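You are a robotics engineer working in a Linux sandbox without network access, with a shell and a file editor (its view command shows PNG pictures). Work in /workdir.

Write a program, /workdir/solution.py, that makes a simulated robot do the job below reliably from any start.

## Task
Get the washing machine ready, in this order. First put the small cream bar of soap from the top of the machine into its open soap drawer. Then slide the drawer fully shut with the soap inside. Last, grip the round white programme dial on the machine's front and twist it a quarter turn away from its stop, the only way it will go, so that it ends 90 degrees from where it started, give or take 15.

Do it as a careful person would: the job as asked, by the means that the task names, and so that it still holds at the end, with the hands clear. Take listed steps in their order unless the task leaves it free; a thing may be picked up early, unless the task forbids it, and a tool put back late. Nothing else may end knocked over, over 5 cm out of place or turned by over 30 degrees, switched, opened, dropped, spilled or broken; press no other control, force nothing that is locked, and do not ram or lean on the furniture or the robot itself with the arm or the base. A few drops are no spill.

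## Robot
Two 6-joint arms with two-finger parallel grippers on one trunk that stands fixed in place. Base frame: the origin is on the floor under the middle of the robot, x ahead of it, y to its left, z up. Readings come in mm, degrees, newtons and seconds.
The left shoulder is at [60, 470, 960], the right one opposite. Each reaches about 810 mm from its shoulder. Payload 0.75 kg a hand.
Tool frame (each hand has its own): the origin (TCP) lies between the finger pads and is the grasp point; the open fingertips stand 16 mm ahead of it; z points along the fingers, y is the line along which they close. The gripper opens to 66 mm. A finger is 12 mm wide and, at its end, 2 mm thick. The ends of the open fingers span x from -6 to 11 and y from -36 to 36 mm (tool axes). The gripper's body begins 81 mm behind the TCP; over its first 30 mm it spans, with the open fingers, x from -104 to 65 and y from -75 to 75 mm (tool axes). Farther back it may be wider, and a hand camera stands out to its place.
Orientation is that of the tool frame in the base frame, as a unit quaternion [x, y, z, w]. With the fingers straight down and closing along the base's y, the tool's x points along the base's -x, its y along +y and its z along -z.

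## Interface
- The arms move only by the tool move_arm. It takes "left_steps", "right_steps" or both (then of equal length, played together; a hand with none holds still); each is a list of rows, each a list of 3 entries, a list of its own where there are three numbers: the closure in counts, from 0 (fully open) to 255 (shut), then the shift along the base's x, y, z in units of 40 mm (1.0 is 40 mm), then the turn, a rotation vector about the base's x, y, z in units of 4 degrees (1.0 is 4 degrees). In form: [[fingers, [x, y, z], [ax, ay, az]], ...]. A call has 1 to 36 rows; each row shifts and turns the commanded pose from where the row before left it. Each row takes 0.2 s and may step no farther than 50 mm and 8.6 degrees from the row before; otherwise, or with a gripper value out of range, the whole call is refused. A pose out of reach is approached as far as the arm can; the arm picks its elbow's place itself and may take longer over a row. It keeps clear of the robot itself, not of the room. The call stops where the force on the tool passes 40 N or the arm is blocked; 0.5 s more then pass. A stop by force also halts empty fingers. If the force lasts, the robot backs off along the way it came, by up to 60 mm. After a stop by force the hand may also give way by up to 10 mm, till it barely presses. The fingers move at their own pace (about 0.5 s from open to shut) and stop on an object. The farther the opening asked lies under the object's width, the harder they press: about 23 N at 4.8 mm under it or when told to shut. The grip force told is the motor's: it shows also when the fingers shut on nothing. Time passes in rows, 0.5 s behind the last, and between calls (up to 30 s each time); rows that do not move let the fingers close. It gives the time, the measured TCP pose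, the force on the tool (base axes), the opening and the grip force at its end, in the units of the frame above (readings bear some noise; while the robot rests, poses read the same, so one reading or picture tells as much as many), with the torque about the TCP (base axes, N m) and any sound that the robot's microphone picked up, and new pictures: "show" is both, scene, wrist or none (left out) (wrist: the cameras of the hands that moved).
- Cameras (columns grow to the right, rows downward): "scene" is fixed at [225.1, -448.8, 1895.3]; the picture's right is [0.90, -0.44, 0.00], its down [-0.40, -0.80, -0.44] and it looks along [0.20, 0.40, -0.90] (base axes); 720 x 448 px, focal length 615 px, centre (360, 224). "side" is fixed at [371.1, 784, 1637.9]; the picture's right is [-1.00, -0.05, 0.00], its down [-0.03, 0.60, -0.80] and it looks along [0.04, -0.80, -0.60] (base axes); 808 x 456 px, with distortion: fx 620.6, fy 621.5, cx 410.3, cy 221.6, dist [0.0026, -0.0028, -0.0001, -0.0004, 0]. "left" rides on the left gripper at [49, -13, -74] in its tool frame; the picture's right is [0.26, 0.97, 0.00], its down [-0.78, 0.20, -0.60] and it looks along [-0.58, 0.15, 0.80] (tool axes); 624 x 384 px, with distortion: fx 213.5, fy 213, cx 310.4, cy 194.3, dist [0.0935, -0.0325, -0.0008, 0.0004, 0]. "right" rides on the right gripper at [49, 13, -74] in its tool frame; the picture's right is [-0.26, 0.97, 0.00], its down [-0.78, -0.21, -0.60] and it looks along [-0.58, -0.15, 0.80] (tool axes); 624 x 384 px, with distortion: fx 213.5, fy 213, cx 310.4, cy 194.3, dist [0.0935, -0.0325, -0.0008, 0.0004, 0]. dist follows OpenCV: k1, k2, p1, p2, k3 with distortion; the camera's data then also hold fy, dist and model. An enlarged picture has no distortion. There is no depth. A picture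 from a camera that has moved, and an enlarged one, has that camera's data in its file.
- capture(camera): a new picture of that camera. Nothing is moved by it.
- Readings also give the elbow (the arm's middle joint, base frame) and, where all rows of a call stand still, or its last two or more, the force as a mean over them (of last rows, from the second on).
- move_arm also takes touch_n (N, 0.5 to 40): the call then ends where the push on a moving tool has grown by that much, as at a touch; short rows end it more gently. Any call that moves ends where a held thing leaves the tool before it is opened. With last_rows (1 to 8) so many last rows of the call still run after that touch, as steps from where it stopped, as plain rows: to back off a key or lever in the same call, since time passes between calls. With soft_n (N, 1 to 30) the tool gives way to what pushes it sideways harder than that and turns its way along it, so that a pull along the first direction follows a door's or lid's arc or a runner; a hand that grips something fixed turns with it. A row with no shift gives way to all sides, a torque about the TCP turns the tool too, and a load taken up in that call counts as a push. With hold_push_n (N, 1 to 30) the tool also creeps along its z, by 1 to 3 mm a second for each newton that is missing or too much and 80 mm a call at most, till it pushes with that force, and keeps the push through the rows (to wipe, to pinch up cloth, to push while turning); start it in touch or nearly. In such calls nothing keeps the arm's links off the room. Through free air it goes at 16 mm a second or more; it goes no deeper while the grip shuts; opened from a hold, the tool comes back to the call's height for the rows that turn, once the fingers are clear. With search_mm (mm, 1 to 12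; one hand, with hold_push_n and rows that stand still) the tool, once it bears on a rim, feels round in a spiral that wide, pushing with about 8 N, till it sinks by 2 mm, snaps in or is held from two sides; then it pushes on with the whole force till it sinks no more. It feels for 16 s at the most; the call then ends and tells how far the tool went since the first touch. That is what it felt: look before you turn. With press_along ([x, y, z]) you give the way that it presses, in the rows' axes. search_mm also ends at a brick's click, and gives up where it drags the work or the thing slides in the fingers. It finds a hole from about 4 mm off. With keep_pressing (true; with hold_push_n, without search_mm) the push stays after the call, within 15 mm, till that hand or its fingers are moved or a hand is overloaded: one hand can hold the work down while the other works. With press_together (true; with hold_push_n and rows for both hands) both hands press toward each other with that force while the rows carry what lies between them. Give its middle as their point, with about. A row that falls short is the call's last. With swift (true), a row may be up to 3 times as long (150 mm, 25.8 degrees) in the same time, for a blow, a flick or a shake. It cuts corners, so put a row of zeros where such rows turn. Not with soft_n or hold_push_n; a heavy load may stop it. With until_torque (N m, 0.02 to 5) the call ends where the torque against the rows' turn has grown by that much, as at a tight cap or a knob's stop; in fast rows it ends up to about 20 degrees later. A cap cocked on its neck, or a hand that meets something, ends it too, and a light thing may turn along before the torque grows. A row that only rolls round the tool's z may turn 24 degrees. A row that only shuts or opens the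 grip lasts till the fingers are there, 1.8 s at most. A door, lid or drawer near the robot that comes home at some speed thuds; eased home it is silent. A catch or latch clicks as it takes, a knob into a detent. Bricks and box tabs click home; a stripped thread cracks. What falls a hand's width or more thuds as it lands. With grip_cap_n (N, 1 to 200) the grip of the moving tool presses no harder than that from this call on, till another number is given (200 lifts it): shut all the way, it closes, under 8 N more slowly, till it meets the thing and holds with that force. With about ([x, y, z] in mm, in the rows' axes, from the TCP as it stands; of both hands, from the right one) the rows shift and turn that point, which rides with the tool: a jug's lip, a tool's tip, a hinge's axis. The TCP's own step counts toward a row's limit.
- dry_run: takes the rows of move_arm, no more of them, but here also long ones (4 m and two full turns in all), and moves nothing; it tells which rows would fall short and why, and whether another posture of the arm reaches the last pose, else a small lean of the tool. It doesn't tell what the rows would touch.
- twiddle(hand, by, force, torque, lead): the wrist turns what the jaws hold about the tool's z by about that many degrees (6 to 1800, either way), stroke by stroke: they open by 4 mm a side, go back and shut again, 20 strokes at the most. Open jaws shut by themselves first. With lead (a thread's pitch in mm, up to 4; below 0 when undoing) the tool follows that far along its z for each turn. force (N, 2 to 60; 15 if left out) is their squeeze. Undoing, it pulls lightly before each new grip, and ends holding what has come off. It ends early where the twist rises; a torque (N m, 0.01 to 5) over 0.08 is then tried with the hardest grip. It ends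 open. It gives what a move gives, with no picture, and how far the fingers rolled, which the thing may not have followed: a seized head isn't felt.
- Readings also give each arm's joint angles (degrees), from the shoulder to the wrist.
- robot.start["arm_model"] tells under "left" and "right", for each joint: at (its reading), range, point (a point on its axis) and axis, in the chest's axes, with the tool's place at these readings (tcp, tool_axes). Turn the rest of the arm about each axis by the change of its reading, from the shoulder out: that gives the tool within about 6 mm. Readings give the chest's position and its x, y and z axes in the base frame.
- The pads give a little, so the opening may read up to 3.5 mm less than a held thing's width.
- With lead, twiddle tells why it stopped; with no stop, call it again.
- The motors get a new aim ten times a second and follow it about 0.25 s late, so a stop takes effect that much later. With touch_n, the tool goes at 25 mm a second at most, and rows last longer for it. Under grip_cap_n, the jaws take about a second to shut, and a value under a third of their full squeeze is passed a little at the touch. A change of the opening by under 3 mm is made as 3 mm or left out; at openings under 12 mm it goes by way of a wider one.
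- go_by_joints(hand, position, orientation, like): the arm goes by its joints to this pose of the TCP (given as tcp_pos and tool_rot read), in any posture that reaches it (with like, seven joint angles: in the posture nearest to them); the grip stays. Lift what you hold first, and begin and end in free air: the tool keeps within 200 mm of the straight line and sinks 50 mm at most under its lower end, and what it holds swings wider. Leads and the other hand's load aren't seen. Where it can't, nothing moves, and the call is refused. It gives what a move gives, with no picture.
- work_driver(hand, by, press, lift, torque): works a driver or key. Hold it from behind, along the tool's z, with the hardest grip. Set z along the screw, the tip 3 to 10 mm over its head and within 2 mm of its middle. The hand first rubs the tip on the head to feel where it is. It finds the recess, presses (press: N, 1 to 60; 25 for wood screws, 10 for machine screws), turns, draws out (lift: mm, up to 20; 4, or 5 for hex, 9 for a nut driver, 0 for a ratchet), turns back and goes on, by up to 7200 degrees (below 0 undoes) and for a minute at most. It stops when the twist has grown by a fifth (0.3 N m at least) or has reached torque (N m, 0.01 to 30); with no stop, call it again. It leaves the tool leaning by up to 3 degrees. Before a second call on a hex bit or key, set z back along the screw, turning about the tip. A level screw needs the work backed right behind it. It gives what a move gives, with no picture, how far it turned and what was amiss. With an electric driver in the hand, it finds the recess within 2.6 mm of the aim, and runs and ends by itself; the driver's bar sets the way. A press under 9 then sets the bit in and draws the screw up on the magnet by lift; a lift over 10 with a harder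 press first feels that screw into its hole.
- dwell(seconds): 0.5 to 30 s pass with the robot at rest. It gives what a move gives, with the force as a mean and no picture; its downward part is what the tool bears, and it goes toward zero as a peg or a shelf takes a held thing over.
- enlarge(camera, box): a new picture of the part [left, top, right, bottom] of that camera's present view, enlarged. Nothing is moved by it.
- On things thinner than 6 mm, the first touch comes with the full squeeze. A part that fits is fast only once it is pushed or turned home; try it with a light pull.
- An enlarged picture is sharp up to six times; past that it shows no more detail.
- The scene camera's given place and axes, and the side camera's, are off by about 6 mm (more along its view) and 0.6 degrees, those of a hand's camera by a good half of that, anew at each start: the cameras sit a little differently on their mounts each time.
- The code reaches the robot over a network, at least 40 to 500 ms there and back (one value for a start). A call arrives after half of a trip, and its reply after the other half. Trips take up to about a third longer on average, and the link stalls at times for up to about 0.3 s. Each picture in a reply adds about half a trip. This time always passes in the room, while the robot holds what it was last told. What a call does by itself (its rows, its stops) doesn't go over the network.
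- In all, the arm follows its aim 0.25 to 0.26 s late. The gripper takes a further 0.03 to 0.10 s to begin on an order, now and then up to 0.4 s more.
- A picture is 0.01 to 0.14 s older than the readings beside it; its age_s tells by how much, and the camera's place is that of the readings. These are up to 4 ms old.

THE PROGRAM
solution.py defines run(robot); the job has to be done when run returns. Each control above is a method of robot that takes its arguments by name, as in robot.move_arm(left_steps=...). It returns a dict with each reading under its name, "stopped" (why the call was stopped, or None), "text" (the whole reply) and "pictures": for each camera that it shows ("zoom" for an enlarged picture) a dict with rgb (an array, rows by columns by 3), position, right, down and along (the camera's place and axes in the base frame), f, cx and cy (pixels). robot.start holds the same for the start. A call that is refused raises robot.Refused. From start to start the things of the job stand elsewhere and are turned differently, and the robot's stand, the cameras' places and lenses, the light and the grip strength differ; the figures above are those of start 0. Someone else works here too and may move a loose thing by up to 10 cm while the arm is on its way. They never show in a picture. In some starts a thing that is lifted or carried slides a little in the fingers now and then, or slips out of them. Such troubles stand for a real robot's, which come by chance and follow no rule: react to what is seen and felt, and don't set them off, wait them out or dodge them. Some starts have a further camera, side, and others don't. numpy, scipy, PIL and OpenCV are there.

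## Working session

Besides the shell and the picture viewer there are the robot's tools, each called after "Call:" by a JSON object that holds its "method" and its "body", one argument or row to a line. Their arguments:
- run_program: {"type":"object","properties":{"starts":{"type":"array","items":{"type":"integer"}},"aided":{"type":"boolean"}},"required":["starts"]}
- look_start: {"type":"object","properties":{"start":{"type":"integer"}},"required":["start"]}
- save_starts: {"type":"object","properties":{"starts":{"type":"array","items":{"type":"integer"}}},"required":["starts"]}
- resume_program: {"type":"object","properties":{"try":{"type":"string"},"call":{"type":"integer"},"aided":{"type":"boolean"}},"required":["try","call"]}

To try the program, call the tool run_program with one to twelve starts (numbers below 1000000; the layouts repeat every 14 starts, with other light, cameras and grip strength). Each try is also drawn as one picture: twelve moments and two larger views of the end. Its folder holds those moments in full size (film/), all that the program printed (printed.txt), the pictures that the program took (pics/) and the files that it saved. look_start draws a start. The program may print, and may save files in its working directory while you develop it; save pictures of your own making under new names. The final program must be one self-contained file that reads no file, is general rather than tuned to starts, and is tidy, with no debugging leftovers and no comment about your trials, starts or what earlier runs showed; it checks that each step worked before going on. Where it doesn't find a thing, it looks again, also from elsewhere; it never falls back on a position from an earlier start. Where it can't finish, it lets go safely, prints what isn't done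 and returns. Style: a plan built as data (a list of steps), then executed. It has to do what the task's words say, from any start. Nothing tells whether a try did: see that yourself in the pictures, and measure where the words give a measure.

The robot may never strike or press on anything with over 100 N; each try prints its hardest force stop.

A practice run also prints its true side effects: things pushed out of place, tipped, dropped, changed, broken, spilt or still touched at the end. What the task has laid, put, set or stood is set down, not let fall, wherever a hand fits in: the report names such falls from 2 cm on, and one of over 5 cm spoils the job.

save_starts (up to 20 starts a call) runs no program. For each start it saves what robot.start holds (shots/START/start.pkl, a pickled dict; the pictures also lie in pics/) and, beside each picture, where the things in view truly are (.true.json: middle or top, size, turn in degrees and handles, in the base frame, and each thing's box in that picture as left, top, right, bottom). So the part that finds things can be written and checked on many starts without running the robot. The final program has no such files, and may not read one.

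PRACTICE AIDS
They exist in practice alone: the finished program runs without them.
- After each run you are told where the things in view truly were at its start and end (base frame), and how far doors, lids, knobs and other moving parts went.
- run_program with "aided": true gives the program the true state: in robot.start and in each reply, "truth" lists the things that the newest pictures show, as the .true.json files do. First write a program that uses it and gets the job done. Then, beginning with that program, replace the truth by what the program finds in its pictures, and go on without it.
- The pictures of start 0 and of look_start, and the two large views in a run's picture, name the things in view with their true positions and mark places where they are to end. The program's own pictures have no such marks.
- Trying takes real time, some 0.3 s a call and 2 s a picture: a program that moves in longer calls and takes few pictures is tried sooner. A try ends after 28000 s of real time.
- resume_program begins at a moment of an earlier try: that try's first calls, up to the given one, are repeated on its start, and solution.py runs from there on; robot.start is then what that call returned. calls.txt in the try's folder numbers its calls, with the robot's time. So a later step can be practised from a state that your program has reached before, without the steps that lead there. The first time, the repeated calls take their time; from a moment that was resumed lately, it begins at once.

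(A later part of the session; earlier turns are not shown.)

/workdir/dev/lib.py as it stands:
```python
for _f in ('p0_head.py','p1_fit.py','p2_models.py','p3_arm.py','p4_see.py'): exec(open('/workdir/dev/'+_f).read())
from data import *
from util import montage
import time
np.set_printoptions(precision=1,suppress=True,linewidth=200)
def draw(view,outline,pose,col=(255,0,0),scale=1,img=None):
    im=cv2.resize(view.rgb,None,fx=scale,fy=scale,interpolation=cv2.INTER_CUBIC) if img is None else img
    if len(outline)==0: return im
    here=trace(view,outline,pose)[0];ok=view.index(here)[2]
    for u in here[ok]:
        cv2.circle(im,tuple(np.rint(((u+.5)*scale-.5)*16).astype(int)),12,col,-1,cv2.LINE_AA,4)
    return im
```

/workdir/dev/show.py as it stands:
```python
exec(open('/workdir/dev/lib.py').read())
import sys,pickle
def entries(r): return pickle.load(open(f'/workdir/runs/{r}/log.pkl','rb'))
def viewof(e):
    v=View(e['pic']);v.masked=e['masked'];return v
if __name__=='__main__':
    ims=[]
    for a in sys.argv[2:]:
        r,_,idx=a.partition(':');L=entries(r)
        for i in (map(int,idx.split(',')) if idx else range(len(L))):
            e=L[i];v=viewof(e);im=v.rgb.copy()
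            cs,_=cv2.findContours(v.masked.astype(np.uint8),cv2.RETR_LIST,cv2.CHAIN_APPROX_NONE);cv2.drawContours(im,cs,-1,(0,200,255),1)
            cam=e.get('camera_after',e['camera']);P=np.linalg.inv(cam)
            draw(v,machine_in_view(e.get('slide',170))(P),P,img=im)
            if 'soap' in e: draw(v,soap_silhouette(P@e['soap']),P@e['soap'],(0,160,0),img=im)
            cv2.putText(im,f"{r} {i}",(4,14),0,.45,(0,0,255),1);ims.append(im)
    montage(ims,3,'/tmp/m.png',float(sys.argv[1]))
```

Call:
{"method": "run_program", "body": {
  "starts": [0,2],
  "aided": true
}}

```text
start 0: the program ran to its end; ended at 95 s after 41 calls; force stops 0; side effects: none; picture: runs/009_start0/film.png
truly, at the start (base frame, mm): guest soap middle [683.0, -202.0, 860.0], turned 152.0 degrees; washing machine soap drawer middle [437.0, 16.0, 770.0], slid to 170.0 (shut 0.0, open 200.0); washing machine program dial middle [516.0, -165.0, 776.0], turned to 0.0 degrees (shut 0.0, open 315.0); washing powder cup middle [685.0, 52.0, 905.0], turned -90.0 degrees
truly, at the end (base frame, mm): guest soap middle [436.0, 63.0, 778.0], turned -1.0 degrees; washing machine soap drawer middle [432.0, 16.0, 770.0], slid to 174.6 (shut 0.0, open 200.0); washing machine program dial middle [516.0, -165.0, 776.0], turned to 0.0 degrees (shut 0.0, open 315.0); washing powder cup middle [685.0, 52.0, 905.0], turned -90.0 degrees; washing machine power button middle [524.0, -320.0, 760.0], slid to -0.0 (shut 0.0, open 2.0)
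truly, parts that move: washing machine soap drawer slides from 0 (shut) to 200 (open) mm: 170 at the start, 170 to 174.6 on the way, 174.6 at the end; washing machine program dial turns from 0 (shut) to 315 (open) degrees: 0 at the start, 0 to 0 on the way, 0 at the end; washing machine power button slides from 0 (shut) to 2 (open) mm: -0 at the start, -0 to -0 on the way, -0 at the end; washing machine start button slides from 0 (shut) to 2 (open) mm: -0 at the start, -0 to -0 on the way, -0 at the end; washing machine door turns from 0 (shut) to 130 (open) degrees: 0 at the start, 0 to 0 on the way, 0 at the end

start 2: the program crashed; ended at 35 s after 9 calls; force stops 0; side effects: none; picture: runs/009_start2/film.png
truly, at the start (base frame, mm): guest soap middle [661.0, -287.0, 860.0], turned 44.0 degrees; washing machine soap drawer middle [487.0, -35.0, 770.0], slid to 170.0 (shut 0.0, open 200.0); washing machine program dial middle [566.0, -215.0, 776.0], turned to 0.0 degrees (shut 0.0, open 315.0); washing machine power button middle [574.0, -370.0, 760.0], slid to -0.0 (shut 0.0, open 2.0)
truly, at the end (base frame, mm): guest soap middle [669.0, -199.0, 860.0], turned 33.0 degrees; washing machine soap drawer middle [487.0, -35.0, 770.0], slid to 170.0 (shut 0.0, open 200.0); washing machine program dial middle [566.0, -215.0, 776.0], turned to 0.0 degrees (shut 0.0, open 315.0); washing machine power button middle [574.0, -370.0, 760.0], slid to -0.0 (shut 0.0, open 2.0); washing powder cup middle [735.0, 5.0, 905.0], turned -90.0 degrees; fabric softener bottle middle [955.0, -400.0, 975.0], turned -90.0 degrees
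truly, parts that move: washing machine soap drawer slides from 0 (shut) to 200 (open) mm: 170 at the start, 170 to 170 on the way, 170 at the end; washing machine program dial turns from 0 (shut) to 315 (open) degrees: 0 at the start, 0 to 0 on the way, 0 at the end; washing machine power button slides from 0 (shut) to 2 (open) mm: -0 at the start, -0 to -0 on the way, -0 at the end; washing machine start button slides from 0 (shut) to 2 (open) mm: -0 at the start, -0 to -0 on the way, -0 at the end
Traceback (most recent call last):
  File "solution.py", line 801, in run
    g=grasp_for(hand,soap,pit);hand.go(back(g,45),80,4)
  File "solution.py", line 772, in grasp_for
    note('grasp',best[0],best[2:],hand.stretch(best[1]))
                 ~~~~^^^
TypeError: 'NoneType' object is not subscriptable
```

```bash
cd /workdir/dev; cat ../runs/009_start*/dev.txt | cut -c1-230; python3 show.py 0.8 009_start0 009_start2:1,2
```

```text
scene soap [156.3 -36.2] 62.48089018965662 0.9479065795274868 true [157. -37. 860.] 62.0
  drive [ -60.  -30. 1020.] err [ 2.9 -3.9 -6.7] 1.3 deg q [34. 22. 70. -2. 82. 24.] F [-14. -10.  -5.] st 529 t 14.3  
look 0 run/<module> hand [ -57.1  -33.9 1013.3] gap 66.1 mount [ 1.9  4.7 -6.9]
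  locate True [-2.5  2.7  0.5  3.  -1.8  2.8] sup 0.88 n 268
grasp 16.225878270184808 (55, 0) 548.7258782701848
  drive [ 109.2 -126.6  947.9] err [-4.5  0.7 -6.2] 2.4 deg q [  5.  34.  76.  53.  51. -82.] F [ 3. -0.  6.] st 513 t 22.7  
look 1 see_soap/run hand [ 104.7 -125.8  941.7] gap 66.1 mount [ 1.9  4.7 -6.9]
  soap [144.3 -12.8] 66.5 x [ 3.2 -2.8 -2.1] sup 0.97 n 82 spots [array([158. ,  19.5]), array([130. , -34.5])] true [157. -37. 860.] 62.0
grasp 21.54518953934371 (55, 0) 554.0451895393437
  drive [121.7 -65.  896.3] err [ 1.1 -1.5 -1.1] 0.3 deg q [ 10.  46.  67.  60.  51. -86.] F [-22.  -6.   3.] st 535 t 29.3  
look 2 see_soap/run hand [122.8 -66.5 895.2] gap 66.1 mount [ 1.9  4.7 -6.9]
  soap [136.8  45.9] 66.7 x [-3.8 -0.9  0.6] sup 0.67 n 53 spots [array([146. ,  25.5]), array([110. , -22.5])] true [172.  58. 860.] 62.0
grasp 28.752802984191817 (55, 0) 561.2528029841918
  drive [114.4  -6.3 896.3] err [-0.4  0.6  2. ] 0.2 deg q [ 16.  46.  66.  61.  46. -82.] F [-22.  -6.   3.] st 539 t 35.7  
look 3 see_soap/run hand [114.   -5.7 898.3] gap 66.1 mount [ 1.9  4.7 -6.9]
  soap [161.5  85.1] 67.5 x [ 4.4  0.1 -0.4] sup 0.93 n 82 spots [array([156. ,  67.5]), array([172. , 125.5])] true [172.  58. 860.] 62.0
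grasp 72.1619518424684 (55, -4) 594.6619518424684
  drive [138.1  33.3 898. ] err [-1.8 -1.  -3.3] 0.5 deg q [ 19.  54.  52.  54.  46. -76.] F [-26. -10.   3.] st 570 t 42.8  
look 4 see_soap/run hand [136.3  32.2 894.7] gap 66.1 mount [ 1.9  4.7 -6.9]
  soap [163.3  79.5] 67.5 x [ 0.8  0.6 -0.4] sup 0.94 n 82 spots [array([184. , 115.5]), array([162. ,  59.5])] true [172.  58. 860.] 62.0
grasp 73.02685509574133 (55, -4) 595.5268550957413
  drive [155.6  61.1 872.3] err [ 1.  -0.4  0.1] 0.3 deg q [ 21.  66.  31.  47.  50. -65.] F [-31. -12.   4.] st 596 t 50.0  
look 5 see_soap/run hand [156.7  60.7 872.4] gap 66.1 mount [ 1.9  4.7 -6.9]
  soap [172.9  75.9] 55.9 x [0.8 2.1 3.4] sup 0.54 n 65 spots [array([163.3,  79.5])] true [172.  58. 860.] 62.0
gap 47.3 23.6 hold [ -0.4 -10.3  23.9]
look 6 run/<module> hand [156.   61.3 873.2] gap 47.3 mount [ 1.9  4.7 -6.9]
  drive [156.   61.3 918.2] err [1.8 1.8 0.8] 0.5 deg q [ 21.  67.  22.  43.  56. -58.] F [27.  9. -7.] st 601 t 56.5  
look 7 run/<module> hand [157.8  63.  919. ] gap 47.3 mount [ 1.9  4.7 -6.9]
  drive [ 45.   0. 950.] err [-15.7  -1.1  -4.2] 3.8 deg q [32. 31. 72. -3. 53.  7.] F [19. 12. -2.] st 535 t 60.1  
look 8 run/<module> hand [ 29.3  -1.1 945.8] gap 47.3 mount [ 1.9  4.7 -6.9]
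  drive [ 45.  20. 950.] err [ -1.2  -0.6 -14.2] 1.8 deg q [ 29.  38.  61.  12.  59. 149.] F [-21. -10.  -3.] st 554 t 66.5  
  drive [-75. 115. 925.] err [2.3 2.8 8.8] 2.1 deg q [ 44.  30.  75.  11.  51. 128.] F [19. 17. -1.] st 515 t 68.8  
look 9 run/<module> hand [-72.7 117.8 933.8] gap 47.3 mount [ 1.9  4.7 -6.9]
  locate True [-2.9  0.8  5.1  2.9 -2.9  1.2] sup 0.75 n 215
  drive [-88. 221. 905.] err [-2.  -3.2 -7.7] 1.1 deg q [ 52.  52.  41.   8.  67. 139.] F [-20. -27.  -4.] st 587 t 72.4  
  drive [-88. 221. 905.] err [ 0.4 -0.5 -1.6] 0.2 deg q [ 52.  52.  40.   8.  67. 139.] F [0. 0. 1.] st 587 t 73.7  
look 10 run/<module> hand [-87.6 220.5 903.4] gap 47.3 mount [ 1.9  4.7 -6.9]
  locate True [-5.1  2.8  5.4  3.6 -2.2  1.7] sup 0.88 n 190
corners [-32.1  -7.9 -62.9] [19.5 26.7 16.1] 795.9082705046179
  drive [-88. 221. 850.] err [ 1.2  0.3 -0.4] 0.1 deg q [ 52.  55.  45.   7.  59. 139.] F [4. 4. 6.] st 578 t 76.9  
look 11 run/<module> hand [-86.8 221.3 849.6] gap 47.3 mount [ 1.9  4.7 -6.9]
  locate True [-4.7  2.7  4.8  3.5 -2.4  1.6] sup 0.81 n 151
  drive [-88.  221.  795.9] err [0.8 2.6 7.1] 1.1 deg q [ 52.  58.  48.   9.  52. 137.] F [ 3.  2. 10.] st 574 t 80.7  
look 12 run/<module> hand [-87.2 223.6 803. ] gap 47.3 mount [ 1.9  4.7 -6.9]
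  locate True [-2.5  2.4  5.3  3.8 -1.7  1. ] sup 0.61 n 83
  drive [-88.  221.  795.9] err [4.4 1.5 6.3] 1.2 deg q [ 52.  58.  49.   8.  51. 138.] F [-4. -6. 11.] st 573 t 83.3  
before release [-83.8 222.3 802.2] {'name': 'guest soap', 'centre': [445.0, 66.0, 783.0], 'size': [48.0, 75.0, 20.0], 'yaw': -1.0, 'tilt': 83, 'foot_top_z': [741.0, 824.0]}
look 13 run/<module> hand [-85.8 220.9 797. ] gap 57.6 mount [ 1.9  4.7 -6.9]
  drive [-88. 221. 890.] err [-2.6 -0.1 -1.7] 0.6 deg q [ 52.  52.  43.   6.  65. 139.] F [22. 30. -1.] st 583 t 90.8  
look 14 run/<module> hand [-90.7 220.9 889.6] gap 66.1 mount [ 1.9  4.7 -6.9]
  locate True [-0.7  3.2  4.9  3.5 -1.3  1.1] sup 0.70 n 218
after {'name': 'guest soap', 'centre': [436.0, 63.0, 778.0], 'size': [48.0, 75.0, 20.0], 'yaw': -1.0, 'tilt': 90, 'foot_top_z': [741.0, 816.0]} [ 526. -165.    0.]
scene soap [ 85.7 -73.3] -46.02980158064233 0.8186838794934772 true [ 85. -72. 860.] -46.0
  drive [ -60.  -30. 1020.] err [  0.3   4.  -12.1] 0.8 deg q [28. 30. 58. -3. 86. 18.] F [-18.  -9.  -6.] st 558 t 17.1  
look 0 run/<module> hand [ -59.7  -26.  1007.9] gap 65.9 mount [-0.4 -2.8  6.4]
  locate True [ 5.4  5.3 -0.4  2.   1.5 -2.8] sup 0.79 n 250
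grasp 38.006104008227794 (40, 8) 558.0061040082278
  drive [ 19.5 -20.1 970. ] err [-3.3 -0.4 -2.6] 0.7 deg q [ 37.  39.  60. -43.  72.  92.] F [-1.  0.  4.] st 555 t 25.6  
look 1 see_soap/run hand [ 16.1 -20.5 967.4] gap 65.9 mount [-0.4 -2.8  6.4]
  soap [ 83.2 -67.3] -44.6 x [-5.8 -1.  -0.7] sup 0.98 n 82 spots [array([ 98. , -82.5]), array([ 50. , -46.5])] true [ 85. -72. 860.] -46.0
grasp 36.79255156158945 (40, 0) 576.7925515615894
  drive [ 48.3 -32.9 905. ] err [-2.3 -0.6 -1.7] 0.4 deg q [ 34.  50.  48. -42.  74.  85.] F [-22. -15.  -0.] st 575 t 34.2  
look 2 see_soap/run hand [ 46.  -33.6 903.3] gap 65.9 mount [-0.4 -2.8  6.4]
  soap [91.5 21.8] -55.2 x [4.1 0.6 0.2] sup 0.96 n 43 spots [array([82. , -4.5])] true [ 93.  16. 860.] -57.0
```

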